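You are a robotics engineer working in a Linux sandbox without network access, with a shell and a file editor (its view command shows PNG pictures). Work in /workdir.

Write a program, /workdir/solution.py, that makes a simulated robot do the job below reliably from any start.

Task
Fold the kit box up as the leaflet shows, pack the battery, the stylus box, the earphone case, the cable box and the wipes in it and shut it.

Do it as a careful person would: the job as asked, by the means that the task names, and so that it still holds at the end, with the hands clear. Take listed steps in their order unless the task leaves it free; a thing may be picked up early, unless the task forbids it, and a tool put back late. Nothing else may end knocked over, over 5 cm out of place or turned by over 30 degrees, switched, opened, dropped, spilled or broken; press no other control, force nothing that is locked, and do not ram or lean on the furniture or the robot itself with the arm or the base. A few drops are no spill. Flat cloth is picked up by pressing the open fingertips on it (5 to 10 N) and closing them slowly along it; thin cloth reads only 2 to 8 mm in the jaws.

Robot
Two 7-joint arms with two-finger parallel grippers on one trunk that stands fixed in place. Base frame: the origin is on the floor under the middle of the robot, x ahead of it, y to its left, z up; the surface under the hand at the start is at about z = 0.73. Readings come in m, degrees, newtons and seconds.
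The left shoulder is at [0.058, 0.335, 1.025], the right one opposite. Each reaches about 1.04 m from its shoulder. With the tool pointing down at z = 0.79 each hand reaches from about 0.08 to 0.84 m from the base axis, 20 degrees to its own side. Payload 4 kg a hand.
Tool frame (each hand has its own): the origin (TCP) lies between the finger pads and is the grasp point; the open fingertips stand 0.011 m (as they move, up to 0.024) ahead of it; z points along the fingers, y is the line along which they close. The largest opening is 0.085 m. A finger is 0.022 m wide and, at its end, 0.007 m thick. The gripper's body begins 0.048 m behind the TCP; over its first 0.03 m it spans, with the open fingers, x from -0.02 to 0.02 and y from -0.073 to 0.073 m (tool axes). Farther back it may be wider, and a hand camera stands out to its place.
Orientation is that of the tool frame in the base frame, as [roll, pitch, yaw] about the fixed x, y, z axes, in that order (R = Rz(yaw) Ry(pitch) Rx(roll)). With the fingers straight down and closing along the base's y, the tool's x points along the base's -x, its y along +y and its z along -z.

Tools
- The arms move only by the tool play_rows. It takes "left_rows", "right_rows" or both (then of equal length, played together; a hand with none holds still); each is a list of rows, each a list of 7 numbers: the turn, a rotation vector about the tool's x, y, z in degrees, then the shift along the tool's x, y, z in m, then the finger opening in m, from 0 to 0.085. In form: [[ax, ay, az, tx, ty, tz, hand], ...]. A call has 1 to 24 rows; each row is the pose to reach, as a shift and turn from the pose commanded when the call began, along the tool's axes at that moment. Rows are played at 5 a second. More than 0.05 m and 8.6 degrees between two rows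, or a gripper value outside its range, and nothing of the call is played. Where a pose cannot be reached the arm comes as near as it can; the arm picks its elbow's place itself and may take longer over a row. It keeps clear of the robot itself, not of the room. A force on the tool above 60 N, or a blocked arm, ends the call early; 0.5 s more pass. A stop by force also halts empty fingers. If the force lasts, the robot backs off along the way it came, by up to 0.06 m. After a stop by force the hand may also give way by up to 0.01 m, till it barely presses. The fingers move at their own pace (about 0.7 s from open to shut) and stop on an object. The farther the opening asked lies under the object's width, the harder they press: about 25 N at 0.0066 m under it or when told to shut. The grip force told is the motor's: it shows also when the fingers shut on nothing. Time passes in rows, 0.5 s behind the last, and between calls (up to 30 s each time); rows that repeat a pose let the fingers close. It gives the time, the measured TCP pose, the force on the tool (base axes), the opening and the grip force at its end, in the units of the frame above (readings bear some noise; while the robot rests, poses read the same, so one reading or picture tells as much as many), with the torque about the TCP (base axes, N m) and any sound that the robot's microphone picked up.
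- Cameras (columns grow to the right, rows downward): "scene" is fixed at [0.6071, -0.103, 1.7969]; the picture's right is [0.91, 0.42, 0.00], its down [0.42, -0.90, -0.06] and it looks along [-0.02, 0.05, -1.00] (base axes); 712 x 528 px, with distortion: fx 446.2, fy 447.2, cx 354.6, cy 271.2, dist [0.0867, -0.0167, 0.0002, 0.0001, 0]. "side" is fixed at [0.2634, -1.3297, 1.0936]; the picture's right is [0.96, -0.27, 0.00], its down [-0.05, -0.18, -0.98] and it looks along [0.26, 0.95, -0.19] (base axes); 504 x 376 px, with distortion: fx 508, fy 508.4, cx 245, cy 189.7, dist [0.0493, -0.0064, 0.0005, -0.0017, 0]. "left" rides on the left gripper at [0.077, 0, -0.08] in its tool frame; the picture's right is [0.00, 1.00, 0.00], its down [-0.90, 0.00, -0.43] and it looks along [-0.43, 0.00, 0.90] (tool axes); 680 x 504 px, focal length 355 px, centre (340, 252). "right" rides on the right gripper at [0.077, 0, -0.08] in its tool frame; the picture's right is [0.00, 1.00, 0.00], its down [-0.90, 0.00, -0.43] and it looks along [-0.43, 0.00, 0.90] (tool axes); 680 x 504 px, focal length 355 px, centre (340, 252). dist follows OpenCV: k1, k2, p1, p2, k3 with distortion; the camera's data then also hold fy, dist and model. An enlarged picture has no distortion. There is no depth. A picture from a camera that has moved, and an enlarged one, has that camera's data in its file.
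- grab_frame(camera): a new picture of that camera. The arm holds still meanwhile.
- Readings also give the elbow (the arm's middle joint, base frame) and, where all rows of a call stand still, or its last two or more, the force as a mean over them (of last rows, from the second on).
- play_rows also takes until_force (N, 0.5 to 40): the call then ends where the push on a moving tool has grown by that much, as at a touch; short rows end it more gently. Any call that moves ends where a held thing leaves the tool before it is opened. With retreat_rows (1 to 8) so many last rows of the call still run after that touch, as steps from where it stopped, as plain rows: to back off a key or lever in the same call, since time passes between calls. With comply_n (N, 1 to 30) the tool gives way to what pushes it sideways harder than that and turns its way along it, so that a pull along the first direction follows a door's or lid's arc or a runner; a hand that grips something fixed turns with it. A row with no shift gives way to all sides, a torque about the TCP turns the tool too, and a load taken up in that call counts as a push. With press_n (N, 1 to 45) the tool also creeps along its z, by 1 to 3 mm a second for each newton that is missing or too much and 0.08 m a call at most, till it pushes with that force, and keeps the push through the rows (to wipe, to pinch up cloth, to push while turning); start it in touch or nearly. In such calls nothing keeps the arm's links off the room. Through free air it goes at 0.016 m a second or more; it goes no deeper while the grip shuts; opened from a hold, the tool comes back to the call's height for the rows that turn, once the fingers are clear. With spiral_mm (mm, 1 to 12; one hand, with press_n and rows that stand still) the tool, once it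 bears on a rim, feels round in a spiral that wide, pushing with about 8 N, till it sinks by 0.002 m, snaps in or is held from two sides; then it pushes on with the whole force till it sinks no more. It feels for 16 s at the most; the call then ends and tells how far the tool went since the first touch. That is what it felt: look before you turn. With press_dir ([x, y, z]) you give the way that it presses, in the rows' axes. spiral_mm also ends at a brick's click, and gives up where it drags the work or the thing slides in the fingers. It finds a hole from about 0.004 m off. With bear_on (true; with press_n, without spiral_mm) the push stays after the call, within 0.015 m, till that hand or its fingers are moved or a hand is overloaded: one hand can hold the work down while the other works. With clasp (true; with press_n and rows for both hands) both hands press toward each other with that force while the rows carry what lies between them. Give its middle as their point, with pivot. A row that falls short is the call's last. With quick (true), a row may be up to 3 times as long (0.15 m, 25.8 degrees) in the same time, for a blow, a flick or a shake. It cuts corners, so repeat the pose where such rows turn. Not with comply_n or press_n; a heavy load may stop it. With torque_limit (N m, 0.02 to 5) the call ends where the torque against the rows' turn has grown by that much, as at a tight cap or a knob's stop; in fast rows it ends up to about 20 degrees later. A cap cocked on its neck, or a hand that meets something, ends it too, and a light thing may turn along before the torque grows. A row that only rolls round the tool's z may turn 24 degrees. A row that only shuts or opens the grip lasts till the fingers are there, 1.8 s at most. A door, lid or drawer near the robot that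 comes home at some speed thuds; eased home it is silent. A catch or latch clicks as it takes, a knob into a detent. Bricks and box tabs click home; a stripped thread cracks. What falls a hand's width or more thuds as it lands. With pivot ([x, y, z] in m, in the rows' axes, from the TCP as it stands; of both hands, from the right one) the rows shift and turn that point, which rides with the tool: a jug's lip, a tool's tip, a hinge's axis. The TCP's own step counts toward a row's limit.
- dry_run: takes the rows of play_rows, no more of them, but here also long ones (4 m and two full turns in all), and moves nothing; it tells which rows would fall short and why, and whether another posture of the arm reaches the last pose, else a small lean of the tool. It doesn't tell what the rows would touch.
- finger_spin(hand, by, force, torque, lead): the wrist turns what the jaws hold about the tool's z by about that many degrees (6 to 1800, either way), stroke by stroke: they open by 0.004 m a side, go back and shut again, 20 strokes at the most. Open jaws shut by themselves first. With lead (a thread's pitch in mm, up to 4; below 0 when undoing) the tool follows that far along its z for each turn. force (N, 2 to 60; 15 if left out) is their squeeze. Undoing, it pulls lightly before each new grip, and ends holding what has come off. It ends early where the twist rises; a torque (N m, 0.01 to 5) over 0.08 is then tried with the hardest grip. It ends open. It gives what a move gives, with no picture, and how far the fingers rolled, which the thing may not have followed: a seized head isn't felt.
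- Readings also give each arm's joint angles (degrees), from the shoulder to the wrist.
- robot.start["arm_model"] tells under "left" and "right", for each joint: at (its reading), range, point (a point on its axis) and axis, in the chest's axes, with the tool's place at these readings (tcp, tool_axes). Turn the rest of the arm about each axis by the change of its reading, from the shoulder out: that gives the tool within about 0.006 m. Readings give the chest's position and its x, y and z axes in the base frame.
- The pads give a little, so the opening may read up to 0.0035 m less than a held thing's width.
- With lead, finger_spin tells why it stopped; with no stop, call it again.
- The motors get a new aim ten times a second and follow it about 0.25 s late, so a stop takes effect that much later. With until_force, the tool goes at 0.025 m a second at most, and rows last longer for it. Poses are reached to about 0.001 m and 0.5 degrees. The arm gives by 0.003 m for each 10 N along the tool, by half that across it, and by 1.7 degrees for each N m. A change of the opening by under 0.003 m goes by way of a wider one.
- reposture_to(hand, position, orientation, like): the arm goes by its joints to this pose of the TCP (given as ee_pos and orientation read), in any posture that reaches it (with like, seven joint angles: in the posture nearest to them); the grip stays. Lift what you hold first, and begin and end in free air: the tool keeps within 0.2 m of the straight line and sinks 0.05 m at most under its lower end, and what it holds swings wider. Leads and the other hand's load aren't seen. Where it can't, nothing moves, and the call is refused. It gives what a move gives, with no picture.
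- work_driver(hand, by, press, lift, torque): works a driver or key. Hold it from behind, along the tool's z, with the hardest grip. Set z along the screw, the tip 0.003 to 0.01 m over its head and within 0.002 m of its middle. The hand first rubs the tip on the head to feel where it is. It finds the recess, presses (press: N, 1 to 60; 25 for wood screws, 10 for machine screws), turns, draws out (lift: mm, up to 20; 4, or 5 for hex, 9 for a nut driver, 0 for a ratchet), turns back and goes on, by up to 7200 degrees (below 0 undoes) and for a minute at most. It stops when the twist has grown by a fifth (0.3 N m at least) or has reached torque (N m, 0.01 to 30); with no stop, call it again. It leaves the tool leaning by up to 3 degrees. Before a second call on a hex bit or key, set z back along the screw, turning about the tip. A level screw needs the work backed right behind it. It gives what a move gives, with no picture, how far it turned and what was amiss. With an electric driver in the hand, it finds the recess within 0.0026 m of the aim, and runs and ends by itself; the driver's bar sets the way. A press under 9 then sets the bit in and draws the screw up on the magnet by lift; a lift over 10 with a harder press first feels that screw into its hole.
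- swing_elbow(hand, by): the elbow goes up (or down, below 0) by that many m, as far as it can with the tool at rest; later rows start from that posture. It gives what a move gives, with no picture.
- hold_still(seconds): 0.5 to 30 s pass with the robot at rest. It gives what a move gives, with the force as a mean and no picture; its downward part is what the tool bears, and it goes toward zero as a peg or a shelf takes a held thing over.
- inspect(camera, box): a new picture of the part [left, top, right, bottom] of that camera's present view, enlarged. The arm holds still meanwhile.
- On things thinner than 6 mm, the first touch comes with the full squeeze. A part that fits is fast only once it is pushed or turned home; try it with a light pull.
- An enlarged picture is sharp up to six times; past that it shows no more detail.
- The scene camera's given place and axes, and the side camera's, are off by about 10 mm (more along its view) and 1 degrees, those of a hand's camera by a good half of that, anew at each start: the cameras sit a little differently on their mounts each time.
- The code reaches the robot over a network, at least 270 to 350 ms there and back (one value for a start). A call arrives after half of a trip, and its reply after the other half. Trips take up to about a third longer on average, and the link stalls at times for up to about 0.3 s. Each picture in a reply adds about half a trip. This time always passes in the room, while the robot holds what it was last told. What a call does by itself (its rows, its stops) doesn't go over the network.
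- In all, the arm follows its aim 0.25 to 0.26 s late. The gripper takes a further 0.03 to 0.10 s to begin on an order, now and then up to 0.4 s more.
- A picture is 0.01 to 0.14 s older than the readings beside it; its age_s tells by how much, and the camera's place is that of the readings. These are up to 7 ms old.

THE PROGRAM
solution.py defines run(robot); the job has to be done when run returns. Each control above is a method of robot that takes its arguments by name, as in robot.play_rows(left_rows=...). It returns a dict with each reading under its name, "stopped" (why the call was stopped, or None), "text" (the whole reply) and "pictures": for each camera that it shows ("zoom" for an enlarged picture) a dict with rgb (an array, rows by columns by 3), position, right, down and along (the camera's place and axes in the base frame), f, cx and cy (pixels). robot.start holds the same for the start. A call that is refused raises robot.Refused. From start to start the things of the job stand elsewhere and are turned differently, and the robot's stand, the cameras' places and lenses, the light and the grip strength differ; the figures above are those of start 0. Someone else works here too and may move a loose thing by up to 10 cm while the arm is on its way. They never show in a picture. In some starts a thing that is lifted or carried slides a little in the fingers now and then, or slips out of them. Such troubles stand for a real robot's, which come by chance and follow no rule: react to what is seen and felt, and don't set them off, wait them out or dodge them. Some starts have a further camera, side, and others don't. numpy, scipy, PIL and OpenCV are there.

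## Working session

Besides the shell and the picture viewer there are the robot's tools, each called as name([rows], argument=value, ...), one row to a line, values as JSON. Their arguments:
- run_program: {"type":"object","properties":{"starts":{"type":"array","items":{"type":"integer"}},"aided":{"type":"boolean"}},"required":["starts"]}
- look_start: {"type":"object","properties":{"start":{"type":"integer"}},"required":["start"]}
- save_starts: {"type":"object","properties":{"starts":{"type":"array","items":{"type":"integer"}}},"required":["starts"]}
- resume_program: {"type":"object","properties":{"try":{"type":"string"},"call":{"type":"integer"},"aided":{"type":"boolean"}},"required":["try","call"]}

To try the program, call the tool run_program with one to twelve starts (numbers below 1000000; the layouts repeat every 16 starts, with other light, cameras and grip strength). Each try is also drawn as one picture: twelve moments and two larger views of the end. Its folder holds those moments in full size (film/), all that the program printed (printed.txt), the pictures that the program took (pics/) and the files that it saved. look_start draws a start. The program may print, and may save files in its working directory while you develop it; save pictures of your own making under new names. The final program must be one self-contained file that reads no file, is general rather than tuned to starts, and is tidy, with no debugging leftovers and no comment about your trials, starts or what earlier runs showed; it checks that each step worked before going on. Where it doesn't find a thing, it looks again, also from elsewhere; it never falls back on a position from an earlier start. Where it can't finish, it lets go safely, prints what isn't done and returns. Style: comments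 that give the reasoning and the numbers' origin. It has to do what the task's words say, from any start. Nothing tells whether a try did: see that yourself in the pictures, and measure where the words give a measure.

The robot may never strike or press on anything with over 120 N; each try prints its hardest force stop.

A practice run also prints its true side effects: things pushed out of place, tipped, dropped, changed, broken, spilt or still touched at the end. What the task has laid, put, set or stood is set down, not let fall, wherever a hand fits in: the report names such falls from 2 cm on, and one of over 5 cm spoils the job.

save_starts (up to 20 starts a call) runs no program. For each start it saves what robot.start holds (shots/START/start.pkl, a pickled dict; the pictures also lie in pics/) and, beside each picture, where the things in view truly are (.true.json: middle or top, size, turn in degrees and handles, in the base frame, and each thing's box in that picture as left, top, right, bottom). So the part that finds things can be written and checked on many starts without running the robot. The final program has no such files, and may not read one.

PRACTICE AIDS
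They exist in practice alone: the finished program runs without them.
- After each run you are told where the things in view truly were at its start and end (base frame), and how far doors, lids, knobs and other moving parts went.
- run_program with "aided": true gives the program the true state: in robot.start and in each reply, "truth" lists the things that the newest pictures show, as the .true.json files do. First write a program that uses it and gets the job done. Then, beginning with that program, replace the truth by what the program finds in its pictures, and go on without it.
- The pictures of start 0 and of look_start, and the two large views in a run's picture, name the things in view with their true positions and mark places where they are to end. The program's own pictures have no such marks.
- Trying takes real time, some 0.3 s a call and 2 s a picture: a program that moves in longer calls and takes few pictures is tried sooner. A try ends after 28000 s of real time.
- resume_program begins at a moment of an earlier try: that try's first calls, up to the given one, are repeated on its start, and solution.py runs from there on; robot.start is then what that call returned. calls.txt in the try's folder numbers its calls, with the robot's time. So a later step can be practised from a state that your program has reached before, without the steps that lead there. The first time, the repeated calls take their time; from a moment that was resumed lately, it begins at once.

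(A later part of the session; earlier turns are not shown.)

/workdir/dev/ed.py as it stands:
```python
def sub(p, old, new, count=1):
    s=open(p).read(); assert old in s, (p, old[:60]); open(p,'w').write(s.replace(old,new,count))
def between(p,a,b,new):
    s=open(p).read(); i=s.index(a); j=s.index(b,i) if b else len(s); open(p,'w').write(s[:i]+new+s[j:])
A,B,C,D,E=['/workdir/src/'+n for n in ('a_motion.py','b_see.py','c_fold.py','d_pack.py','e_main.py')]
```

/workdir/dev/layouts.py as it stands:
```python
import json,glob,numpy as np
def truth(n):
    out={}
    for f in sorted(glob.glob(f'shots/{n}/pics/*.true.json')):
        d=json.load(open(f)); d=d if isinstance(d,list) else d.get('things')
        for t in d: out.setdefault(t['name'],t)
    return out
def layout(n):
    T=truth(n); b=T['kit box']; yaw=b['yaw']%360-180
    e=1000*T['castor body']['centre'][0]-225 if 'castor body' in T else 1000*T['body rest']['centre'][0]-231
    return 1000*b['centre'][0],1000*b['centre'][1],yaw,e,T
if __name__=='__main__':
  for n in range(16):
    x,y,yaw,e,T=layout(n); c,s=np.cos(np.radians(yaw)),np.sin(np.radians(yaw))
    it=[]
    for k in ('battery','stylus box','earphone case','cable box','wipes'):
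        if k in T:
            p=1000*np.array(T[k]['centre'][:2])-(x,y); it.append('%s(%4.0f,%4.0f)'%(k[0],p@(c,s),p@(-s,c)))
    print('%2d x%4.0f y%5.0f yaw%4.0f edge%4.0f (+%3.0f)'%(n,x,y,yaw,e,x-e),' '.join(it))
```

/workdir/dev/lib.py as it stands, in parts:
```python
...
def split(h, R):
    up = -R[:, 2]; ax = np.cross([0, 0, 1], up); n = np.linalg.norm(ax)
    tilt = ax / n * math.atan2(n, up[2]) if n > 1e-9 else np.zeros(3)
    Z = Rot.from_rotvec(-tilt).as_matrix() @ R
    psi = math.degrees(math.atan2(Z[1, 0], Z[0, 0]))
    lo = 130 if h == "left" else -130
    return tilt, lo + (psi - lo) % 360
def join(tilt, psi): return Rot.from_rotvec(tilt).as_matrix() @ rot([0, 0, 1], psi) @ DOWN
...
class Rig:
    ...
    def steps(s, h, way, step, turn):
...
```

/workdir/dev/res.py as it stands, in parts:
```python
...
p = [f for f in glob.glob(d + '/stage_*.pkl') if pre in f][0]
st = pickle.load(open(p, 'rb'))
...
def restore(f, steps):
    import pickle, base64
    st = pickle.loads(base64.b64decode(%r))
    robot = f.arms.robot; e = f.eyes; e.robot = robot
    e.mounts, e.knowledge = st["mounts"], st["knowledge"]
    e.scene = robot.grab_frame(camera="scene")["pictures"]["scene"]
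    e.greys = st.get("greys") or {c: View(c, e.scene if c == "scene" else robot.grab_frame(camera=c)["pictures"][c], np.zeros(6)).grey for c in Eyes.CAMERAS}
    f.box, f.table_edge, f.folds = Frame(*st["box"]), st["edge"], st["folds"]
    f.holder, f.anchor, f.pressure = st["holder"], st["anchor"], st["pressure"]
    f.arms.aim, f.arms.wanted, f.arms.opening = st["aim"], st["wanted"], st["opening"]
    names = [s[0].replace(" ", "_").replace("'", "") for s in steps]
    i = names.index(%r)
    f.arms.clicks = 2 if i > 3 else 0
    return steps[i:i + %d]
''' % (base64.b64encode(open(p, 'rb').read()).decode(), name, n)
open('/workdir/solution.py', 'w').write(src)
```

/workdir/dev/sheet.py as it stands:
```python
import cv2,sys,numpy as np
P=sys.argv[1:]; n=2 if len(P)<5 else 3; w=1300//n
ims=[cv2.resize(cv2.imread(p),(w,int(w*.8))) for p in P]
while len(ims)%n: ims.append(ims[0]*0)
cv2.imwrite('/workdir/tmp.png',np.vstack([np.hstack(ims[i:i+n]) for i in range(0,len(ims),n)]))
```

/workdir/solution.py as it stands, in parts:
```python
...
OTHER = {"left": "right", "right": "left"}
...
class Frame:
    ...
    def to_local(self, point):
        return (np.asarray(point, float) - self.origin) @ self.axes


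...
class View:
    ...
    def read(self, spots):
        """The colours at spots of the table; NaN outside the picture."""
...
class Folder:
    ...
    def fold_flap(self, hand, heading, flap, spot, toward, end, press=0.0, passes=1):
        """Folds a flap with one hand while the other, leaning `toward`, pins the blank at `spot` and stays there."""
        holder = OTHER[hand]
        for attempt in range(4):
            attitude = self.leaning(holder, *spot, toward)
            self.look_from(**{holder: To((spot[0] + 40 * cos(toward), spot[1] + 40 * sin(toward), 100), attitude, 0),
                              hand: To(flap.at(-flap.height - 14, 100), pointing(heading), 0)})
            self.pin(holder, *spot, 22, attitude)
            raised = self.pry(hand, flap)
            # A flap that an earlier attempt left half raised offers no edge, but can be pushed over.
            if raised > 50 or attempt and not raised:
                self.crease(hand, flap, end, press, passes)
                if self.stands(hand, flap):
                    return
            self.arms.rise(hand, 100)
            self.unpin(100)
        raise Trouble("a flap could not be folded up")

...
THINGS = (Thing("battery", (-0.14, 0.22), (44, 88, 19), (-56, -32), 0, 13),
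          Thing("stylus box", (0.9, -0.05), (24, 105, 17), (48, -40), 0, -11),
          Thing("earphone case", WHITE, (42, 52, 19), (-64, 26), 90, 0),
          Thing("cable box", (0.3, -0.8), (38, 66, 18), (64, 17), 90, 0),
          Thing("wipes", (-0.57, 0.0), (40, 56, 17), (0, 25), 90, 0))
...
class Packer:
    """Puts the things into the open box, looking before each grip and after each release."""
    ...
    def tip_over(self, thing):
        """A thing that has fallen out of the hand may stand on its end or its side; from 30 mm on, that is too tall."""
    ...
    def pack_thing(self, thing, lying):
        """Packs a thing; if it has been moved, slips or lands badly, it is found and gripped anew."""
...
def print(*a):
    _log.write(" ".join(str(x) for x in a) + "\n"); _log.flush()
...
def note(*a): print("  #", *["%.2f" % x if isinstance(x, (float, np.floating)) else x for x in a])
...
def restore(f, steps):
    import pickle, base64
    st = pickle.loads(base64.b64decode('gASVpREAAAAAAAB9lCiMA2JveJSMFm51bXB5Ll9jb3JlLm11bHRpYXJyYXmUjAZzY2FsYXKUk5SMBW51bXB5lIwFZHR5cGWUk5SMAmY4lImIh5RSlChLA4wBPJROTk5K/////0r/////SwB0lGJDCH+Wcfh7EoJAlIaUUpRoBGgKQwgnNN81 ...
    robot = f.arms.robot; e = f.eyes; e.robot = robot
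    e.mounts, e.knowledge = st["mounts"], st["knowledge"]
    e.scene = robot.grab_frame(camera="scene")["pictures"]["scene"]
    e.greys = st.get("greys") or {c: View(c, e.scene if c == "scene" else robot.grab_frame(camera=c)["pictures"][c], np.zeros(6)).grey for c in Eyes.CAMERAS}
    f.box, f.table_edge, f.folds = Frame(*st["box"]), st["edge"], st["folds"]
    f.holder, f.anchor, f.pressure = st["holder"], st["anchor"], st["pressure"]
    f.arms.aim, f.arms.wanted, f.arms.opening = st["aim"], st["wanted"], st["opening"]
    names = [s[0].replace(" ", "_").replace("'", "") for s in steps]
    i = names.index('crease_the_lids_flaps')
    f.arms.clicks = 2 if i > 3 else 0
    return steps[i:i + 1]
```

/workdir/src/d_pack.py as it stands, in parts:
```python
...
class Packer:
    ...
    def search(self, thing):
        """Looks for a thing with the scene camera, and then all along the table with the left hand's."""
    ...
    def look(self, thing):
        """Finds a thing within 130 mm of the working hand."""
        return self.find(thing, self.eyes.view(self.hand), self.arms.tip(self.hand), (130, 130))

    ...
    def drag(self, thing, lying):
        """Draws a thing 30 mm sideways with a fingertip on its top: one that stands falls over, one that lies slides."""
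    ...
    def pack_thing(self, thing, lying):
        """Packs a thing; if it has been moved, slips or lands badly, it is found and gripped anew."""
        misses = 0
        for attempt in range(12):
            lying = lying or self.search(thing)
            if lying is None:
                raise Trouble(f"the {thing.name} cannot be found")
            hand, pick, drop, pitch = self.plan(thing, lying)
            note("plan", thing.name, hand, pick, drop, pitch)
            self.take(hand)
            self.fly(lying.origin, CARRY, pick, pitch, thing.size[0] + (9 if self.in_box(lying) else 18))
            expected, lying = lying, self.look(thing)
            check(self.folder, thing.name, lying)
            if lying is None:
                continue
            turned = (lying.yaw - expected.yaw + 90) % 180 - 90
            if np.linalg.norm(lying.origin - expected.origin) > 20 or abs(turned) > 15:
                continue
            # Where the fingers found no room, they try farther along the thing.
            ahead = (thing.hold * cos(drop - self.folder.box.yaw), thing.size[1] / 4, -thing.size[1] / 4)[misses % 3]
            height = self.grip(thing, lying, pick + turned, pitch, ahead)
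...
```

resume_program(try="053_start236", call=112, aided=true)

```text
start 236: the program ran to its end; ended at 382 s after 93 calls; force stops 0; side effects: none; picture: runs/057_start236/film.png
truly, at the start (base frame, m): kit box middle [0.6, -0.242, 0.731], turned -177.0 degrees; battery middle [0.477, -0.01, 0.739], turned -114.0 degrees; kit box inside top [0.6, -0.243, 0.733], turned -177.0 degrees; stylus box middle [0.503, 0.081, 0.738], turned 108.0 degrees; earphone case middle [0.752, -0.057, 0.739], turned -101.0 degrees; cable box middle [0.63, 0.084, 0.739], turned 135.0 degrees; wipes middle [0.746, 0.072, 0.738], turned 4.0 degrees; grey castor wheel middle [0.483, 0.158, 0.739], turned -90.0 degrees; grey castor wheel middle [0.483, 0.242, 0.739], turned -90.0 degrees; kit box right side middle [0.461, -0.249, 0.731], turned to 0.0 degrees (shut 90.0, open 0.0); castor stem middle [0.483, 0.315, 0.758], turned -90.0 degrees; kit box right front ear middle [0.456, -0.147, 0.731], turned to -0.0 degrees (shut 90.0, open 0.0); kit box right back ear middle [0.467, -0.348, 0.731], turned to 0.0 degrees (shut 90.0, open 0.0); kit box front wall middle [0.595, -0.142, 0.731], turned to -0.0 degrees (shut 90.0, open 0.0); castor body middle [0.624, 0.218, 0.757], turned -90.0 degrees; brake disc middle [0.467, 0.358, 0.752], turned -90.0 degrees
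truly, at the end (base frame, m): kit box middle [0.583, -0.198, 0.732], turned -179.0 degrees; battery middle [0.477, -0.01, 0.739], turned -114.0 degrees; kit box inside top [0.583, -0.199, 0.733], turned -179.0 degrees; stylus box middle [0.503, 0.081, 0.738], turned 108.0 degrees; earphone case middle [0.752, -0.057, 0.739], turned -101.0 degrees; cable box middle [0.63, 0.084, 0.739], turned 135.0 degrees; wipes middle [0.746, 0.072, 0.738], turned 4.0 degrees; kit box lid flap middle [0.587, -0.471, 0.748], turned to 62.2 degrees (shut 90.0, open 0.0); kit box lid middle [0.585, -0.391, 0.732], turned to 0.0 degrees (shut 90.0, open 0.0); kit box back wall middle [0.584, -0.297, 0.732], turned to -0.0 degrees (shut 90.0, open 0.0); kit box right lid wing middle [0.475, -0.395, 0.749], turned to 95.6 degrees (shut 90.0, open 0.0); kit box right back ear middle [0.492, -0.267, 0.754], turned to 101.0 degrees (shut 90.0, open 0.0); kit box left lid wing middle [0.696, -0.392, 0.749], turned to 95.4 degrees (shut 90.0, open 0.0); kit box left back ear middle [0.675, -0.269, 0.754], turned to 91.1 degrees (shut 90.0, open 0.0); kit box right side middle [0.466, -0.199, 0.754], turned to 89.5 degrees (shut 90.0, open 0.0); kit box left side middle [0.699, -0.196, 0.754], turned to 89.5 degrees (shut 90.0, open 0.0)
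truly, parts that move: kit box right side turns from 90 (shut) to 0 (open) degrees: 0 at the start, 0 to 89.7 on the way, 89.5 at the end; kit box right front ear turns from 90 (shut) to 0 (open) degrees: -0 at the start, -0 to 89.6 on the way, 89.6 at the end; kit box right back ear turns from 90 (shut) to 0 (open) degrees: 0 at the start, 0 to 101.1 on the way, 101 at the end; kit box front wall turns from 90 (shut) to 0 (open) degrees: -0 at the start, -0 to 89.4 on the way, 89.4 at the end; kit box wall top turns from 90 (shut) to 0 (open) degrees: 91.8 at the start, 91.6 to 91.8 on the way, 91.6 at the end; kit box inner wall turns from 90 (shut) to 0 (open) degrees: 87.3 at the start, 87.3 to 87.5 on the way, 87.5 at the end; kit box lid flap turns from 90 (shut) to 0 (open) degrees: 0.1 at the start, 0.1 to 118.3 on the way, 62.2 at the end; kit box lid turns from 90 (shut) to 0 (open) degrees: -0.1 at the start, -0.1 to 0.1 on the way, 0 at the end
```

```bash
cd /workdir && cat runs/057_start236/log.txt | grep -v measure
```

```text
== crease the lid's flaps t242
pin l [ -46.3 -182.5    2.4] F [-0.7 -2.6 13.4] w0.0  t251
half r [ 153.8 -198.7   -0.2] F [16.4  0.6  5.9] w0.0  t256
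edge r [ 153.9 -198.8   -0.2] F [17.4 -0.5  8.3] w0.0  t257
arc r [ 154.2 -199.3    4.3] F [13.8  0.7 -0.5] w0.0  t258
arc r [ 152.6 -199.9    9.4] F [18.  -0.8  0.2] w0.0  t260
arc r [ 147.1 -199.9   20.7] F [15.9  1.   5.3] w0.0  t261
arc r [ 138.9 -200.    29.3] F [12.3 -1.1  9.5] w0.0  t263
arc r [ 126.7 -200.1   35.2] F [ 7.2 -0.3 11.4] w0.0  t264
    arc BW=-0 LBE=91 LW=76 LS=90 LID=0 TF=0 RBE=101 RW=0 RS=90 err [ 2. -1.] -0.4
crease r [  95.5 -198.5    5. ] F [ 4.6 -1.1  9.5] w0.0  t271
  # stands 0.00 2.99 -1.93 -0.58
     after err [ 2.4 -1. ] -0.1 at [ 578. -199.] 0.1
    wing BW=-0 LBE=91 LW=96 LS=90 LID=0 TF=0 RBE=101 RW=0 RS=90 err [ 2. -1.] -0.4
pin l [  44.5 -180.9    2.5] F [-4.  -0.9 14.9] w0.0  t291
half r [-153.5 -199.7   -0.3] F [-14.4  -0.3  11.6] w0.0  t295
edge r [-153.  -199.5   -0.1] F [-15.2   0.1   5.5] w0.0  t296
arc r [-154.2 -200.1    7.1] F [-13.9  -0.2  -1.3] w0.0  t298
arc r [-152.5 -201.4   11.4] F [-11.1  -1.7  -2. ] w0.0  t299
arc r [-136.8 -202.3   20.4] F [-0.3  0.5 -0.3] w0.0  t301
    arc BW=-0 LBE=91 LW=96 LS=90 LID=0 TF=0 RBE=101 RW=4 RS=90 err [-2. -0.] 0.9
pin l [  43.6 -182.     2.6] F [-1.  -1.1 15.2] w0.0  t315
half r [-153.3 -200.3   -0.2] F [-10.6  -0.1  16.5] w0.0  t319
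edge r [-151.9 -200.5    1.9] F [-11.9   1.3   1.1] w0.0  t320
arc r [-152.3 -201.5    7.7] F [-15.1  -1.8   0.9] w0.0  t322
arc r [-150.1 -202.    12.4] F [-13.6   0.6   0.3] w0.0  t323
arc r [-146.1 -202.    19.1] F [-13.6  -1.5   4.9] w0.0  t324
arc r [-135.3 -202.1   28.6] F [-8.2  0.4  6.5] w0.0  t326
arc r [-121.8 -201.7   33.4] F [-4.9 -2.   9.1] w0.0  t327
    arc BW=-0 LBE=91 LW=96 LS=90 LID=0 TF=0 RBE=101 RW=85 RS=90 err [-2. -0.] 0.9
crease r [ -96.  -200.5    4.8] F [ 0.3 -0.5 16.1] w0.0  t334
  # stands 0.00 -1.86 -1.16 0.60
     after err [-2.4 -0.4] 0.3 at [ 586. -198.] 0.2
    wing BW=-0 LBE=91 LW=96 LS=90 LID=0 TF=0 RBE=101 RW=96 RS=90 err [-2. -0.] 0.9
pin l [  -8.9 -172.1    2.4] F [-1.  -0.5 13.1] w0.0  t355
half r [  -0.6 -307.    -0.3] F [  0.1 -12.6   8.7] w0.0  t359
edge r [  -0.6 -306.7   -0.4] F [ -0.6 -14.3   8.4] w0.0  t360
arc r [  -0.4 -306.2    6.6] F [ -1.  -16.4  -2. ] w0.0  t362
arc r [  -0.4 -304.6   12.2] F [  0.8 -16.    0.6] w0.0  t363
arc r [  -0.3 -297.7   23.3] F [  1.2 -16.4   8.7] w0.0  t365
arc r [  -0.4 -286.5   32.7] F [-2.5 -9.7  9.7] w0.0  t366
arc r [  -0.4 -276.3   35.7] F [-1.6 -7.1 13.7] w0.0  t368
    arc BW=-0 LBE=91 LW=96 LS=90 LID=0 TF=82 RBE=101 RW=96 RS=90 err [ 1. -1.] 0.4
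crease r [   0.4 -263.1   23.8] F [-0.3 -4.4 -0.2] w0.0  t374
  # stands 0.00 1.27 -0.61 0.32
     after err [ 1.  -1.1] 0.1 at [ 583. -197.] 0.7
    flap BW=-0 LBE=91 LW=95 LS=90 LID=0 TF=62 RBE=101 RW=96 RS=90 err [ 1. -1.] 0.4
The box is folded, packed and shut.
```

```bash
cd /workdir && python3 - <<'E'
import sys; sys.path.insert(0,'dev')
from ed import *
sub(C,'''        holder = OTHER[hand]
        for attempt in range(4):''','''        holder = OTHER[hand]
        for attempt in range(6):''')
E
grep -n "plan earphone" runs/052_start239/log.txt; python3 dev/res.py runs/052_start239 pack 1; python3 - <<'E'
s=open('/workdir/solution.py').read()
s=s.replace('''    f.arms.aim, f.arms.wanted, f.arms.opening = st["aim"], st["wanted"], st["opening"]
''','')
s=s.replace('''    return steps[i:i + 1]
''','''    p = Packer(f); p.hand = "left"
    def go():
        p.tip_over(THINGS[2]); p.pack_thing(THINGS[2], None)
    return [("tip", go)]
''')
open('/workdir/solution.py','w').write(s)
E
```

```text
106:  # plan earphone case left -13.74 -88.84 0
runs/052_start239/stage_pack_the_things.pkl time 366.7 call ['170', '366.7', 's', 'play_rows']
```

resume_program(try="052_start239", call=217, aided=true)

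```text
start 239: the program ran to its end; ended at 609 s after 84 calls; force stops 0; side effects: none; picture: runs/058_start239/film.png
truly, at the start (base frame, m): kit box middle [0.46, -0.09, 0.731], turned -163.0 degrees; battery middle [0.413, 0.182, 0.739], turned 10.0 degrees; kit box inside top [0.46, -0.092, 0.733], turned -163.0 degrees; stylus box middle [0.34, 0.17, 0.738], turned -162.0 degrees; earphone case middle [0.495, 0.182, 0.739], turned -103.0 degrees; cable box middle [0.587, 0.225, 0.739], turned 173.0 degrees; wipes middle [0.611, 0.13, 0.738], turned -71.0 degrees; kit box back wall middle [0.488, -0.185, 0.731], turned to -0.0 degrees (shut 90.0, open 0.0); kit box left back ear middle [0.621, -0.145, 0.731], turned to 0.0 degrees (shut 90.0, open 0.0); kit box left side middle [0.593, -0.05, 0.731], turned to 0.0 degrees (shut 90.0, open 0.0); castor body middle [0.524, 0.368, 0.757], turned -90.0 degrees; kit box lid middle [0.515, -0.275, 0.731], turned to 0.0 degrees (shut 90.0, open 0.0); kit box left lid wing middle [0.64, -0.241, 0.731], turned to 0.0 degrees (shut 90.0, open 0.0); grey castor wheel middle [0.383, 0.308, 0.739], turned -90.0 degrees; body rest middle [0.53, 0.368, 0.745], turned -90.0 degrees; kit box front wall middle [0.431, 0.005, 0.731], turned to -0.0 degrees (shut 90.0, open 0.0)
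truly, at the end (base frame, m): kit box middle [0.482, -0.057, 0.731], turned -179.0 degrees; battery middle [0.426, -0.091, 0.742], turned 90.0 degrees; kit box inside top [0.482, -0.059, 0.733], turned -179.0 degrees; stylus box middle [0.531, -0.096, 0.741], turned -89.0 degrees; earphone case middle [0.41, 0.065, 0.739], turned -164.0 degrees; cable box middle [0.587, 0.225, 0.739], turned 173.0 degrees; wipes middle [0.611, 0.13, 0.738], turned -71.0 degrees; kit box wall top middle [0.48, 0.017, 0.777], turned to 89.8 degrees (shut 90.0, open 0.0); kit box right front ear middle [0.392, 0.014, 0.754], turned to 89.6 degrees (shut 90.0, open 0.0); kit box front wall middle [0.48, 0.02, 0.754], turned to 89.3 degrees (shut 90.0, open 0.0); kit box inner wall middle [0.48, 0.013, 0.755], turned to 89.3 degrees (shut 90.0, open 0.0); kit box right side middle [0.365, -0.06, 0.754], turned to 89.5 degrees (shut 90.0, open 0.0); kit box left front ear middle [0.568, 0.019, 0.754], turned to 89.6 degrees (shut 90.0, open 0.0); kit box lid flap middle [0.488, -0.279, 0.864], turned to 65.1 degrees (shut 90.0, open 0.0); kit box right back ear middle [0.393, -0.132, 0.754], turned to 91.4 degrees (shut 90.0, open 0.0); kit box left side middle [0.599, -0.054, 0.754], turned to 89.5 degrees (shut 90.0, open 0.0)
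truly, parts that move: kit box back wall turns from 90 (shut) to 0 (open) degrees: -0 at the start, -0.2 to 88.7 on the way, 37.4 at the end; kit box left back ear turns from 90 (shut) to 0 (open) degrees: 0 at the start, -28.3 to 172 on the way, 99.7 at the end; kit box left side turns from 90 (shut) to 0 (open) degrees: 0 at the start, 0 to 147.4 on the way, 89.5 at the end; kit box lid turns from 90 (shut) to 0 (open) degrees: 0 at the start, -2.1 to 9.2 on the way, 0.2 at the end; kit box left lid wing turns from 90 (shut) to 0 (open) degrees: 0 at the start, 0 to 172 on the way, 96.1 at the end; kit box front wall turns from 90 (shut) to 0 (open) degrees: -0 at the start, -0.1 to 91.5 on the way, 89.3 at the end; kit box right lid wing turns from 90 (shut) to 0 (open) degrees: 0 at the start, 0 to 172 on the way, 96.2 at the end; kit box lid flap turns from 90 (shut) to 0 (open) degrees: 0 at the start, 0 to 123.9 on the way, 65.1 at the end
```

```bash
cd /workdir && cat runs/058_start239/log.txt
```

```text
== tip t451
  # find 0.73 25.11 0.00
  # find 0.62 13.56 0.00
  # find 0.30 6.56 0.00
  # standing (19, 42, 52)
     earphone case err [-1.2  0.3] -89.9 z 0.756 tilt 90
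drag from l [-71.7 120.8  51.8] F [0.3 0.7 1.6] w0.0 stopped in row 1 (left hand):  t463
drag to l [-79.2 153.4  47.4] F [-0.7 -1.4  0.9] w0.0  t465
  # find 0.65 27.32 0.28
  # find 0.56 19.30 0.15
  # find 0.86 74.07 0.00
  # find 0.79 42.86 0.00
  # find 0.68 88.52 0.00
  # find 0.97 62.43 0.00
  # find 0.79 96.07 0.00
  # plan earphone case left -75.22 -88.91 0
     earphone case none z 0.739 tilt 180
  # find 0.86 73.95 0.00
  # find 0.79 42.77 0.00
  # find 0.68 88.51 0.00
  # find 0.97 62.44 0.00
  # find 0.79 96.17 0.00
  # plan earphone case left -75.21 -88.91 0
  # find 0.24 34.86 0.00
     earphone case none z 0.739 tilt 180
  # find 0.86 74.30 0.00
  # find 0.79 42.54 0.00
  # find 0.68 88.51 0.00
  # find 0.97 62.37 0.00
  # find 0.79 96.11 0.00
  # plan earphone case left -75.21 -88.91 0
  # find 0.26 58.90 0.00
     earphone case none z 0.739 tilt 180
  # find 0.86 73.87 0.00
  # find 0.79 42.69 0.00
  # find 0.68 88.51 0.00
  # find 0.97 62.44 0.00
  # find 0.79 96.11 0.00
  # plan earphone case left -75.20 -88.91 0
  # find 0.25 35.31 0.00
     earphone case none z 0.739 tilt 180
  # find 0.86 74.11 0.00
  # find 0.79 43.25 0.00
  # find 0.68 88.53 0.00
  # find 0.97 62.42 0.00
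  # find 0.79 96.12 0.00
  # plan earphone case left -75.23 -88.91 0
     earphone case none z 0.739 tilt 180
  # find 0.86 72.89 0.00
  # find 0.78 42.70 0.00
  # find 0.68 87.70 0.00
  # find 0.97 62.40 0.00
  # find 0.79 96.10 0.00
  # plan earphone case left -75.41 -88.91 0
  # find 0.24 63.77 0.00
     earphone case none z 0.739 tilt 180
  # find 0.86 73.76 0.00
  # find 0.78 42.79 0.00
  # find 0.68 87.73 0.00
  # find 0.97 62.44 0.00
  # find 0.79 96.09 0.00
  # plan earphone case left -75.39 -88.91 0
     earphone case none z 0.739 tilt 180
  # find 0.86 73.29 0.00
  # find 0.79 42.74 0.00
  # find 0.68 87.72 0.00
  # find 0.97 62.44 0.00
  # find 0.79 96.11 0.00
  # plan earphone case left -75.38 -88.91 0
  # find 0.25 58.29 0.00
     earphone case none z 0.739 tilt 180
  # find 0.86 73.90 0.00
  # find 0.79 42.78 0.00
  # find 0.68 87.77 0.00
  # find 0.97 62.40 0.00
  # find 0.79 96.13 0.00
  # plan earphone case left -75.39 -88.91 0
  # find 0.25 33.35 0.00
     earphone case none z 0.739 tilt 180
  # find 0.86 74.05 0.00
  # find 0.79 42.44 0.00
  # find 0.68 87.74 0.00
  # find 0.97 62.43 0.00
  # find 0.79 96.15 0.00
  # plan earphone case left -75.38 -88.91 0
     earphone case none z 0.739 tilt 180
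  # find 0.86 74.26 0.00
  # find 0.79 42.76 0.00
  # find 0.68 87.73 0.00
  # find 0.97 62.44 0.00
  # find 0.79 96.14 0.00
  # plan earphone case left -75.40 -88.91 0
  # find 0.27 32.14 0.00
     earphone case none z 0.739 tilt 180
  # find 0.86 73.48 0.00
  # find 0.79 42.66 0.00
  # find 0.69 87.58 0.00
  # find 0.97 62.41 0.00
  # find 0.79 96.11 0.00
  # plan earphone case left -75.46 -88.91 0
  # find 0.26 33.75 0.00
     earphone case none z 0.739 tilt 180
Stopped: the earphone case could not be packed. Not done: tip.
```

```bash
cd /workdir && ls runs/058_start239/pics | grep png | head -12; python3 dev/sheet.py $(ls runs/058_start239/pics/*_left.png | sed -n 2p) $(ls runs/058_start239/pics/*_zoom.png | sed -n 3p)
```

```text
261_scene.png
264_zoom.png
272_zoom.png
274_zoom.png
278_left.png
281_zoom.png
284_left.png
287_zoom.png
290_left.png
294_zoom.png
297_left.png
300_zoom.png
```

View /workdir/tmp.png

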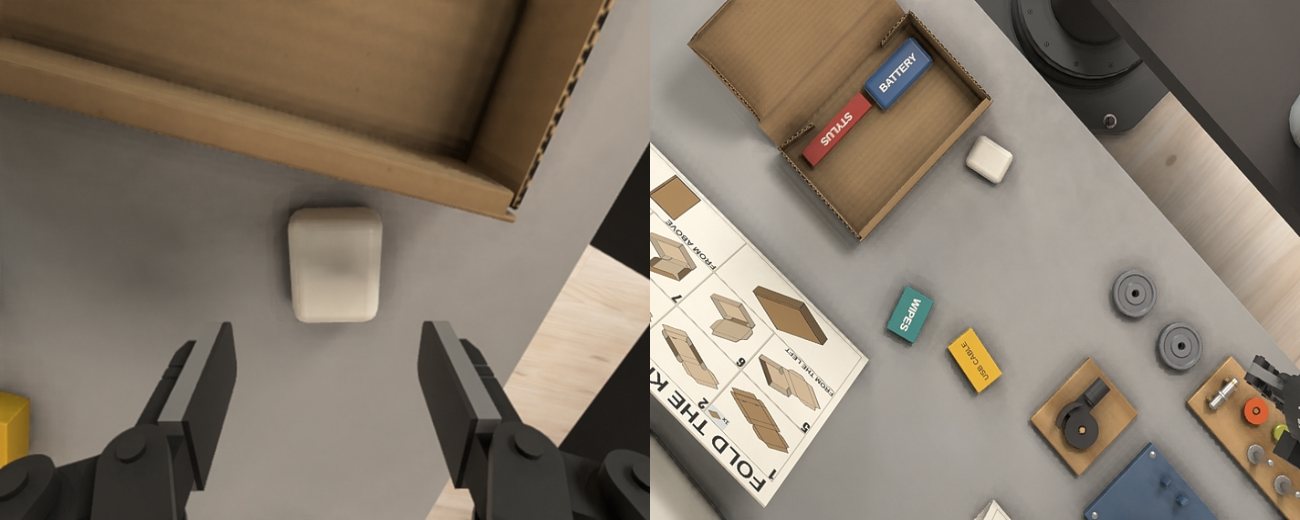

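```bash
cd /workdir && python3 - <<'E'
import sys; sys.path.insert(0,'dev')
from ed import *
sub(D,'''        misses = 0
''','''        misses, expected = 0, None
''')
sub(D,'''            expected, lying = lying, self.look(thing)
''','''            # The white case may not show in the hand's shadow. Where it has twice been seen from afar, that has to do.
            confirmed = expected and np.linalg.norm(lying.origin - expected.origin) < 5
            expected, lying = lying, self.look(thing) or (lying if confirmed else None)
''')
E
sed -n '/def pack_thing/,/def pack(/p' src/d_pack.py
python3 dev/res.py runs/052_start239 pack 2; python3 - <<'E'
s=open('/workdir/solution.py').read()
s=s.replace('''    f.arms.aim, f.arms.wanted, f.arms.opening = st["aim"], st["wanted"], st["opening"]
''','')
s=s.replace('''    return steps[i:i + 2]
''','''    p = Packer(f); p.hand = "left"
    def go():
        p.tip_over(THINGS[2]); p.pack_thing(THINGS[2], None)
        l = p.search(THINGS[3]); p.drag(THINGS[3], l); l2 = p.search(THINGS[3]); note("dragged", l.to_local(l2.origin), l2.yaw - l.yaw)
        l = p.search(THINGS[0]); p.drag(THINGS[0], l); l2 = p.search(THINGS[0]); note("dragged", l.to_local(l2.origin), l2.yaw - l.yaw)
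    return [("tip", go)]
''')
open('/workdir/solution.py','w').write(s)
E
```

```text
    def pack_thing(self, thing, lying):
        """Packs a thing; if it has been moved, slips or lands badly, it is found and gripped anew."""
        misses, expected = 0, None
        for attempt in range(12):
            lying = lying or self.search(thing)
            if lying is None:
                raise Trouble(f"the {thing.name} cannot be found")
            hand, pick, drop, pitch = self.plan(thing, lying)
            note("plan", thing.name, hand, pick, drop, pitch)
            self.take(hand)
            self.fly(lying.origin, CARRY, pick, pitch, thing.size[0] + (9 if self.in_box(lying) else 18))
            # The white case may not show in the hand's shadow. Where it has twice been seen from afar, that has to do.
            confirmed = expected and np.linalg.norm(lying.origin - expected.origin) < 5
            expected, lying = lying, self.look(thing) or (lying if confirmed else None)
            check(self.folder, thing.name, lying)
            if lying is None:
                continue
            turned = (lying.yaw - expected.yaw + 90) % 180 - 90
            if np.linalg.norm(lying.origin - expected.origin) > 20 or abs(turned) > 15:
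                continue
            # Where the fingers found no room, they try farther along the thing.
            ahead = (thing.hold * cos(drop - self.folder.box.yaw), thing.size[1] / 4, -thing.size[1] / 4)[misses % 3]
            height = self.grip(thing, lying, pick + turned, pitch, ahead)
            misses += height is None
            # A thing that lands high has either slid down in the fingers or come to rest on a neighbour.
            laid = (height is not None and self.lay(thing, drop, pitch, height, ahead)
                    and self.arms.tip(hand)[2] - TABLE - height < CARD + 8 + 2 * attempt)
            self.let_go(thing)
            if not laid:
                self.tip_over(thing)
            lying = laid and self.look(thing) or self.search(thing)
            check(self.folder, thing.name, lying)
            # What was felt to land in its place, and shows nowhere else, lies there in the shade.
            if laid and (lying is None or self.packed(thing, lying, 10 + 4 * attempt)):
                return
            if lying and height is None and misses % 2 == 0:
                self.drag(thing, lying)
                lying = None
        raise Trouble(f"the {thing.name} could not be packed")

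    def pack(self):
runs/052_start239/stage_pack_the_things.pkl time 366.7 call ['170', '366.7', 's', 'play_rows']
```

resume_program(try="052_start239", call=217, aided=true)

```text
start 239: the program ran to its end; ended at 551 s after 56 calls; force stops 0; side effects: none; picture: runs/059_start239/film.png
truly, at the start (base frame, m): kit box middle [0.46, -0.09, 0.731], turned -163.0 degrees; battery middle [0.413, 0.182, 0.739], turned 10.0 degrees; kit box inside top [0.46, -0.092, 0.733], turned -163.0 degrees; stylus box middle [0.34, 0.17, 0.738], turned -162.0 degrees; earphone case middle [0.495, 0.182, 0.739], turned -103.0 degrees; cable box middle [0.587, 0.225, 0.739], turned 173.0 degrees; wipes middle [0.611, 0.13, 0.738], turned -71.0 degrees; kit box back wall middle [0.488, -0.185, 0.731], turned to -0.0 degrees (shut 90.0, open 0.0); kit box left back ear middle [0.621, -0.145, 0.731], turned to 0.0 degrees (shut 90.0, open 0.0); kit box left side middle [0.593, -0.05, 0.731], turned to 0.0 degrees (shut 90.0, open 0.0); castor body middle [0.524, 0.368, 0.757], turned -90.0 degrees; kit box lid middle [0.515, -0.275, 0.731], turned to 0.0 degrees (shut 90.0, open 0.0); kit box left lid wing middle [0.64, -0.241, 0.731], turned to 0.0 degrees (shut 90.0, open 0.0); grey castor wheel middle [0.383, 0.308, 0.739], turned -90.0 degrees; body rest middle [0.53, 0.368, 0.745], turned -90.0 degrees; kit box front wall middle [0.431, 0.005, 0.731], turned to -0.0 degrees (shut 90.0, open 0.0)
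truly, at the end (base frame, m): kit box middle [0.481, -0.052, 0.731], turned -179.0 degrees; battery middle [0.425, -0.061, 0.742], turned 88.0 degrees; kit box inside top [0.481, -0.054, 0.733], turned -179.0 degrees; stylus box middle [0.53, -0.092, 0.741], turned -89.0 degrees; earphone case middle [0.421, -0.013, 0.742], turned 178.0 degrees; cable box middle [0.553, 0.229, 0.739], turned 173.0 degrees; wipes middle [0.611, 0.13, 0.738], turned -71.0 degrees; kit box lid flap middle [0.485, -0.275, 0.863], turned to 65.1 degrees (shut 90.0, open 0.0); castor stem middle [0.383, 0.465, 0.758], turned -90.0 degrees; kit box right lid wing middle [0.374, -0.216, 0.817], turned to 96.2 degrees (shut 90.0, open 0.0); brake disc middle [0.367, 0.508, 0.752], turned -90.0 degrees; grey castor wheel middle [0.383, 0.392, 0.739], turned -90.0 degrees; castor axle middle [0.401, 0.546, 0.771], turned -90.0 degrees; hub cap middle [0.361, 0.55, 0.748], turned -90.0 degrees; grey castor wheel middle [0.383, 0.308, 0.739], turned -90.0 degrees; castor body middle [0.524, 0.368, 0.757], turned -90.0 degrees
truly, parts that move: kit box back wall turns from 90 (shut) to 0 (open) degrees: -0 at the start, -0 to 37.4 on the way, 37 at the end; kit box left back ear turns from 90 (shut) to 0 (open) degrees: 0 at the start, 0 to 99.6 on the way, 99.6 at the end; kit box left side turns from 90 (shut) to 0 (open) degrees: 0 at the start, 0 to 89.5 on the way, 89.5 at the end; kit box lid turns from 90 (shut) to 0 (open) degrees: 0 at the start, 0 to 0.2 on the way, 0.1 at the end; kit box left lid wing turns from 90 (shut) to 0 (open) degrees: 0 at the start, 0 to 0 on the way, 0 at the end; kit box front wall turns from 90 (shut) to 0 (open) degrees: -0 at the start, -0 to 89.4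 on the way, 89.3 at the end; kit box right front ear turns from 90 (shut) to 0 (open) degrees: 89.6 at the start, 89.6 to 89.6 on the way, 89.6 at the end; kit box wall top turns from 90 (shut) to 0 (open) degrees: 89.8 at the start, 89 to 89.8 on the way, 89 at the end
```

```bash
cd /workdir && grep -v "# find" runs/059_start239/log.txt
```

```text
== tip t451
  # standing (19, 42, 52)
     earphone case err [-1.2  0.3] -90.0 z 0.756 tilt 90
drag from l [-72.  120.4  51.9] F [0.4 0.5 1.2] w0.0 stopped in row 1 (left hand):  t464
drag to l [-78.9 153.3  47.1] F [ 0.3 -0.3 -0.1] w0.0  t467
  # plan earphone case left -74.03 -88.91 0
     earphone case none z 0.739 tilt 180
  # plan earphone case left -74.01 -88.91 0
     earphone case err [-0.5  0.6] 1.0 z 0.739 tilt 180
grip l [-67.  125.2   5.5] F [-0.9 -0.6  0.7] w41.8  t498
  # aim -71.69 125.49
  # held -0.00 0.12 -2.15 -2.04
down l [-61.9  25.5  14.4] F [0.1 0.6 0.5] w41.8 stopped in row 2 (left hand):  t507
     earphone case err [-0.5  0.6] 0.3 z 0.742 tilt 180
  # lies earphone case -61.61 26.34 -0.41
drag from l [104.3 279.9  17.7] F [-1.   0.2  1.1] w0.0 stopped in row 2 (left hand):  t522
drag to l [ 73.  283.5  17.6] F [ 2.8 -1.9  9.5] w0.0  t524
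  # dragged [ 0.2218769  34.36381116  0.        ] -0.26
drag from l [-57.8 -26.5  21.9] F [-0.5  0.7  0.2] w0.0 stopped in row 2 (left hand):  t542
drag to l [-56.8   1.   21.8] F [-0.2 -4.4 10.8] w0.0  t544
  # dragged [-0.53207611 30.65799831  0.        ] -2.17
The box is folded, packed and shut.
```

```bash
cd /workdir && cat > dev/head.txt <<'E'
"""Folds the kit box, packs five things in it and shuts it.

Arms moves the fingertips along waypoints and allows for the arm's softness. Eyes fits outlines of the box and the
things to the pictures. Folder follows the leaflet: sides and ears, the rolled and locked front wall, the back wall
and the lid. Packer puts the things in.
"""
E
cat > dev/final.py <<'E'
import re,glob,ast
src=open('/workdir/dev/head.txt').read()+''.join(open(f).read() for f in sorted(glob.glob('/workdir/src/*.py')))
out=[l for l in src.split('\n') if not re.match(r'\s*(show|see|note|check|stage)\(',l)]
s='\n'.join(out); t=ast.parse(s)
for n in ast.walk(t):
    if isinstance(n,ast.Name): assert n.id not in ('show','see','note','check','stage'),n.lineno
# unused locals
for f in ast.walk(t):
    if isinstance(f,ast.FunctionDef):
        st={n.id for n in ast.walk(f) if isinstance(n,ast.Name) and isinstance(n.ctx,ast.Store)}|{a.arg for a in f.args.args}
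        ld={n.id for n in ast.walk(f) if isinstance(n,ast.Name) and isinstance(n.ctx,ast.Load)}
        if st-ld-{'_','self'}: print('unused in',f.name,st-ld)
names=[n.name for n in ast.walk(t) if isinstance(n,(ast.FunctionDef,ast.ClassDef))]+[n.id for a in t.body if isinstance(a,ast.Assign) for x in a.targets for n in ast.walk(x) if isinstance(n,ast.Name)]
for n in set(names):
    if len(re.findall(r'\b'+n+r'\b',s))<2: print('unused',n)
open('/workdir/solution.py','w').write(s)
print(len(out),'lines; longer than 130:',[i+1 for i,l in enumerate(out) if len(l)>130])
E
python3 dev/final.py; cp -r src dev/src_ctx10a; dev/mk full && python3 dev/mock.py | cut -c1-60 | awk '{print $2,$3,$4,$5}' | sort | uniq -c; dev/mk quiet
```

```text
unused in find {'support'}
unused in is_shut {'support'}
unused run
1347 lines; longer than 130: [255, 316, 574, 875, 932, 1030, 1049, 1057, 1246, 1259]
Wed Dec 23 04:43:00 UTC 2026
     16 The box is folded,
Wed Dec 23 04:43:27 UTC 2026
```

run_program(starts=[242,243,246,247,248,249,250,251,252,254,255,256])

```text
start 242: the program ran to its end; ended at 664 s after 349 calls; force stops 0; side effects: none; picture: runs/060_start242/film.png
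truly, at the start (base frame, m): kit box middle [0.407, -0.14, 0.731], turned -155.0 degrees; battery middle [0.31, 0.117, 0.739], turned -88.0 degrees; kit box inside top [0.408, -0.142, 0.733], turned -155.0 degrees; stylus box middle [0.223, 0.148, 0.738], turned -166.0 degrees; earphone case middle [0.438, 0.104, 0.739], turned -79.0 degrees; cable box middle [0.442, 0.207, 0.739], turned 49.0 degrees; wipes middle [0.531, 0.131, 0.738], turned -159.0 degrees; kit box left back ear middle [0.575, -0.171, 0.731], turned to 0.0 degrees (shut 90.0, open 0.0); kit box left side middle [0.533, -0.082, 0.731], turned to 0.0 degrees (shut 90.0, open 0.0); kit box back wall middle [0.449, -0.23, 0.731], turned to 0.0 degrees (shut 90.0, open 0.0); castor body middle [0.424, 0.368, 0.757], turned -90.0 degrees; kit box left lid wing middle [0.607, -0.264, 0.731], turned to 0.0 degrees (shut 90.0, open 0.0); kit box left front ear middle [0.491, 0.011, 0.731], turned to 0.0 degrees (shut 90.0, open 0.0); kit box lid middle [0.488, -0.315, 0.731], turned to 0.0 degrees (shut 90.0, open 0.0); body rest middle [0.43, 0.368, 0.745], turned -90.0 degrees; leaflet middle [0.712, 0.032, 0.863], turned -89.0 degrees
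truly, at the end (base frame, m): kit box middle [0.444, -0.121, 0.731], turned -179.0 degrees; battery middle [0.389, -0.159, 0.742], turned -89.0 degrees; kit box inside top [0.445, -0.123, 0.733], turned -179.0 degrees; stylus box middle [0.494, -0.162, 0.745], turned -93.0 degrees; earphone case middle [0.38, -0.103, 0.742], turned 1.0 degrees; cable box middle [0.509, -0.106, 0.742], turned 1.0 degrees; wipes middle [0.444, -0.1, 0.741], turned -179.0 degrees; kit box wall top middle [0.443, -0.048, 0.777], turned to 88.3 degrees (shut 90.0, open 0.0); kit box front wall middle [0.443, -0.044, 0.754], turned to 89.3 degrees (shut 90.0, open 0.0); kit box lid flap middle [0.443, -0.056, 0.758], turned to 87.0 degrees (shut 90.0, open 0.0); kit box inner wall middle [0.443, -0.052, 0.755], turned to 90.7 degrees (shut 90.0, open 0.0); kit box right front ear middle [0.355, -0.05, 0.754], turned to 89.6 degrees (shut 90.0, open 0.0); kit box left front ear middle [0.531, -0.046, 0.754], turned to 89.6 degrees (shut 90.0, open 0.0); kit box lid middle [0.445, -0.128, 0.776], turned to 92.6 degrees (shut 90.0, open 0.0); kit box right lid wing middle [0.334, -0.128, 0.759], turned to 95.9 degrees (shut 90.0, open 0.0); kit box left lid wing middle [0.555, -0.123, 0.759], turned to 95.9 degrees (shut 90.0, open 0.0)
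truly, parts that move: kit box left back ear turns from 90 (shut) to 0 (open) degrees: 0 at the start, -29.7 to 172 on the way, 92 at the end; kit box left side turns from 90 (shut) to 0 (open) degrees: 0 at the start, 0 to 147.8 on the way, 89.5 at the end; kit box back wall turns from 90 (shut) to 0 (open) degrees: 0 at the start, -0.6 to 90.9 on the way, 87.5 at the end; kit box left lid wing turns from 90 (shut) to 0 (open) degrees: 0 at the start, 0 to 172 on the way, 95.9 at the end; kit box left front ear turns from 90 (shut) to 0 (open) degrees: 0 at the start, -29.8 to 172 on the way, 89.6 at the end; kit box lid turns from 90 (shut) to 0 (open) degrees: 0 at the start, -2.3 to 92.6 on the way, 92.6 at the end; kit box right lid wing turns from 90 (shut) to 0 (open) degrees: 0 at the start, 0 to 172 on the way, 95.9 at the end; kit box lid flap turns from 90 (shut) to 0 (open) degrees: 0 at the start, 0 to 121.8 on the way, 87 at the end

start 243: the program ran to its end; ended at 633 s after 346 calls; force stops 0; side effects: none; picture: runs/060_start243/film.png
truly, at the start (base frame, m): kit box middle [0.402, -0.209, 0.731], turned -166.0 degrees; battery middle [0.549, 0.173, 0.739], turned -103.0 degrees; kit box inside top [0.402, -0.211, 0.733], turned -166.0 degrees; stylus box middle [0.253, 0.014, 0.738], turned -166.0 degrees; earphone case middle [0.331, 0.02, 0.739], turned 11.0 degrees; cable box middle [0.418, 0.169, 0.739], turned -90.0 degrees; wipes middle [0.529, 0.039, 0.738], turned 27.0 degrees; kit box left back ear middle [0.561, -0.271, 0.731], turned to 0.0 degrees (shut 90.0, open 0.0); kit box back wall middle [0.426, -0.306, 0.731], turned to -0.0 degrees (shut 90.0, open 0.0); kit box left lid wing middle [0.575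, -0.368, 0.731], turned to 0.0 degrees (shut 90.0, open 0.0); kit box lid middle [0.449, -0.397, 0.731], turned to 0.0 degrees (shut 90.0, open 0.0); kit box left side middle [0.537, -0.175, 0.731], turned to 0.0 degrees (shut 90.0, open 0.0); leaflet middle [0.715, -0.16, 0.863], turned -93.0 degrees; kit box lid flap middle [0.471, -0.484, 0.731], turned to 0.0 degrees (shut 90.0, open 0.0); castor body middle [0.424, 0.267, 0.757], turned -90.0 degrees; kit box right back ear middle [0.291, -0.339, 0.731], turned to 0.0 degrees (shut 90.0, open 0.0)
truly, at the end (base frame, m): kit box middle [0.445, -0.174, 0.731], turned -178.0 degrees; battery middle [0.387, -0.209, 0.742], turned -88.0 degrees; kit box inside top [0.445, -0.176, 0.733], turned -178.0 degrees; stylus box middle [0.494, -0.214, 0.741], turned -88.0 degrees; earphone case middle [0.381, -0.153, 0.742], turned 2.0 degrees; cable box middle [0.508, -0.159, 0.742], turned -178.0 degrees; wipes middle [0.444, -0.152, 0.741], turned 2.0 degrees; kit box wall top middle [0.442, -0.101, 0.777], turned to 87.6 degrees (shut 90.0, open 0.0); kit box front wall middle [0.442, -0.097, 0.754], turned to 89.3 degrees (shut 90.0, open 0.0); kit box inner wall middle [0.442, -0.104, 0.755], turned to 91.5 degrees (shut 90.0, open 0.0); kit box lid flap middle [0.443, -0.108, 0.752], turned to 86.7 degrees (shut 90.0, open 0.0); kit box left front ear middle [0.53, -0.097, 0.754], turned to 89.6 degrees (shut 90.0, open 0.0); kit box right front ear middle [0.354, -0.104, 0.754], turned to 89.6 degrees (shut 90.0, open 0.0); kit box lid middle [0.445, -0.18, 0.773], turned to 93.3 degrees (shut 90.0, open 0.0); kit box back wall middle [0.448, -0.251, 0.754], turned to 89.3 degrees (shut 90.0, open 0.0); kit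 box left lid wing middle [0.555, -0.173, 0.756], turned to 95.6 degrees (shut 90.0, open 0.0)
truly, parts that move: kit box left back ear turns from 90 (shut) to 0 (open) degrees: 0 at the start, -34.6 to 172 on the way, 89.5 at the end; kit box back wall turns from 90 (shut) to 0 (open) degrees: -0 at the start, -0.2 to 90.8 on the way, 89.3 at the end; kit box left lid wing turns from 90 (shut) to 0 (open) degrees: 0 at the start, 0 to 172 on the way, 95.6 at the end; kit box lid turns from 90 (shut) to 0 (open) degrees: 0 at the start, -2.3 to 93.3 on the way, 93.3 at the end; kit box left side turns from 90 (shut) to 0 (open) degrees: 0 at the start, 0 to 149.1 on the way, 89.5 at the end; kit box lid flap turns from 90 (shut) to 0 (open) degrees: 0 at the start, 0 to 116.8 on the way, 86.7 at the end; kit box right back ear turns from 90 (shut) to 0 (open) degrees: 0 at the start, -27.3 to 172 on the way, 99.8 at the end; kit box right lid wing turns from 90 (shut) to 0 (open) degrees: 0 at the start, 0 to 172 on the way, 94.9 at the end

start 246: the program ran to its end; ended at 621 s after 332 calls; force stops 0; side effects: none; picture: runs/060_start246/film.png
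truly, at the start (base frame, m): kit box middle [0.478, -0.038, 0.731], turned 174.0 degrees; battery middle [0.391, 0.168, 0.739], turned -89.0 degrees; kit box inside top [0.478, -0.039, 0.733], turned 174.0 degrees; stylus box middle [0.393, 0.27, 0.738], turned -86.0 degrees; earphone case middle [0.516, 0.198, 0.739], turned -140.0 degrees; cable box middle [0.5, 0.298, 0.739], turned 143.0 degrees; wipes middle [0.6, 0.227, 0.738], turned -164.0 degrees; castor body middle [0.524, 0.417, 0.757], turned -90.0 degrees; body rest middle [0.53, 0.418, 0.745], turned -90.0 degrees; grey castor wheel middle [0.383, 0.358, 0.739], turned -90.0 degrees; grey castor wheel middle [0.383, 0.442, 0.739], turned -90.0 degrees; kit box right side middle [0.34, -0.024, 0.731], turned to 0.0 degrees (shut 90.0, open 0.0); castor stem middle [0.383, 0.515, 0.758], turned -90.0 degrees; kit box right back ear middle [0.33, -0.122, 0.731], turned to 0.0 degrees (shut 90.0, open 0.0); kit box right front ear middle [0.35, 0.077, 0.731], turned to -0.0 degrees (shut 90.0, open 0.0); kit box front wall middle [0.488, 0.061, 0.731], turned to -0.0 degrees (shut 90.0, open 0.0)
truly, at the end (base frame, m): kit box middle [0.481, 0.006, 0.731], turned 180.0 degrees; battery middle [0.429, -0.03, 0.742], turned -90.0 degrees; kit box inside top [0.481, 0.004, 0.733], turned 180.0 degrees; stylus box middle [0.533, -0.038, 0.741], turned -91.0 degrees; earphone case middle [0.418, 0.032, 0.742], turned 180.0 degrees; cable box middle [0.547, 0.023, 0.742], turned 180.0 degrees; wipes middle [0.482, 0.028, 0.741], turned 180.0 degrees; kit box wall top middle [0.481, 0.079, 0.777], turned to 90.2 degrees (shut 90.0, open 0.0); kit box front wall middle [0.481, 0.082, 0.754], turned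 to 89.3 degrees (shut 90.0, open 0.0); kit box inner wall middle [0.481, 0.075, 0.754], turned to 88.9 degrees (shut 90.0, open 0.0); kit box lid flap middle [0.481, 0.071, 0.754], turned to 86.4 degrees (shut 90.0, open 0.0); kit box right front ear middle [0.393, 0.079, 0.754], turned to 89.6 degrees (shut 90.0, open 0.0); kit box left front ear middle [0.569, 0.079, 0.754], turned to 89.6 degrees (shut 90.0, open 0.0); kit box lid middle [0.481, -0.001, 0.774], turned to 93.4 degrees (shut 90.0, open 0.0); kit box right lid wing middle [0.37, 0.002, 0.757], turned to 95.7 degrees (shut 90.0, open 0.0); kit box left lid wing middle [0.591, 0.001, 0.757], turned to 95.7 degrees (shut 90.0, open 0.0)
truly, parts that move: kit box right side turns from 90 (shut) to 0 (open) degrees: 0 at the start, 0 to 146 on the way, 89.5 at the end; kit box right back ear turns from 90 (shut) to 0 (open) degrees: 0 at the start, -25.3 to 172 on the way, 100.2 at the end; kit box right front ear turns from 90 (shut) to 0 (open) degrees: -0 at the start, -25.4 to 172 on the way, 89.6 at the end; kit box front wall turns from 90 (shut) to 0 (open) degrees: -0 at the start, -0.2 to 91.5 on the way, 89.3 at the end; kit box lid flap turns from 90 (shut) to 0 (open) degrees: 0 at the start, 0 to 120.6 on the way, 86.4 at the end; kit box lid turns from 90 (shut) to 0 (open) degrees: 0 at the start, -2.5 to 93.4 on the way, 93.4 at the end; kit box inner wall turns from 90 (shut) to 0 (open) degrees: 0 at the start, -0.5 to 126.4 on the way, 88.9 at the end; kit box left lid wing turns from 90 (shut) to 0 (open) degrees: 0 at the start, 0 to 172 on the way, 95.7 at the end

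start 247: the program ran to its end; ended at 602 s after 314 calls; force stops 0; side effects: none; picture: runs/060_start247/film.png
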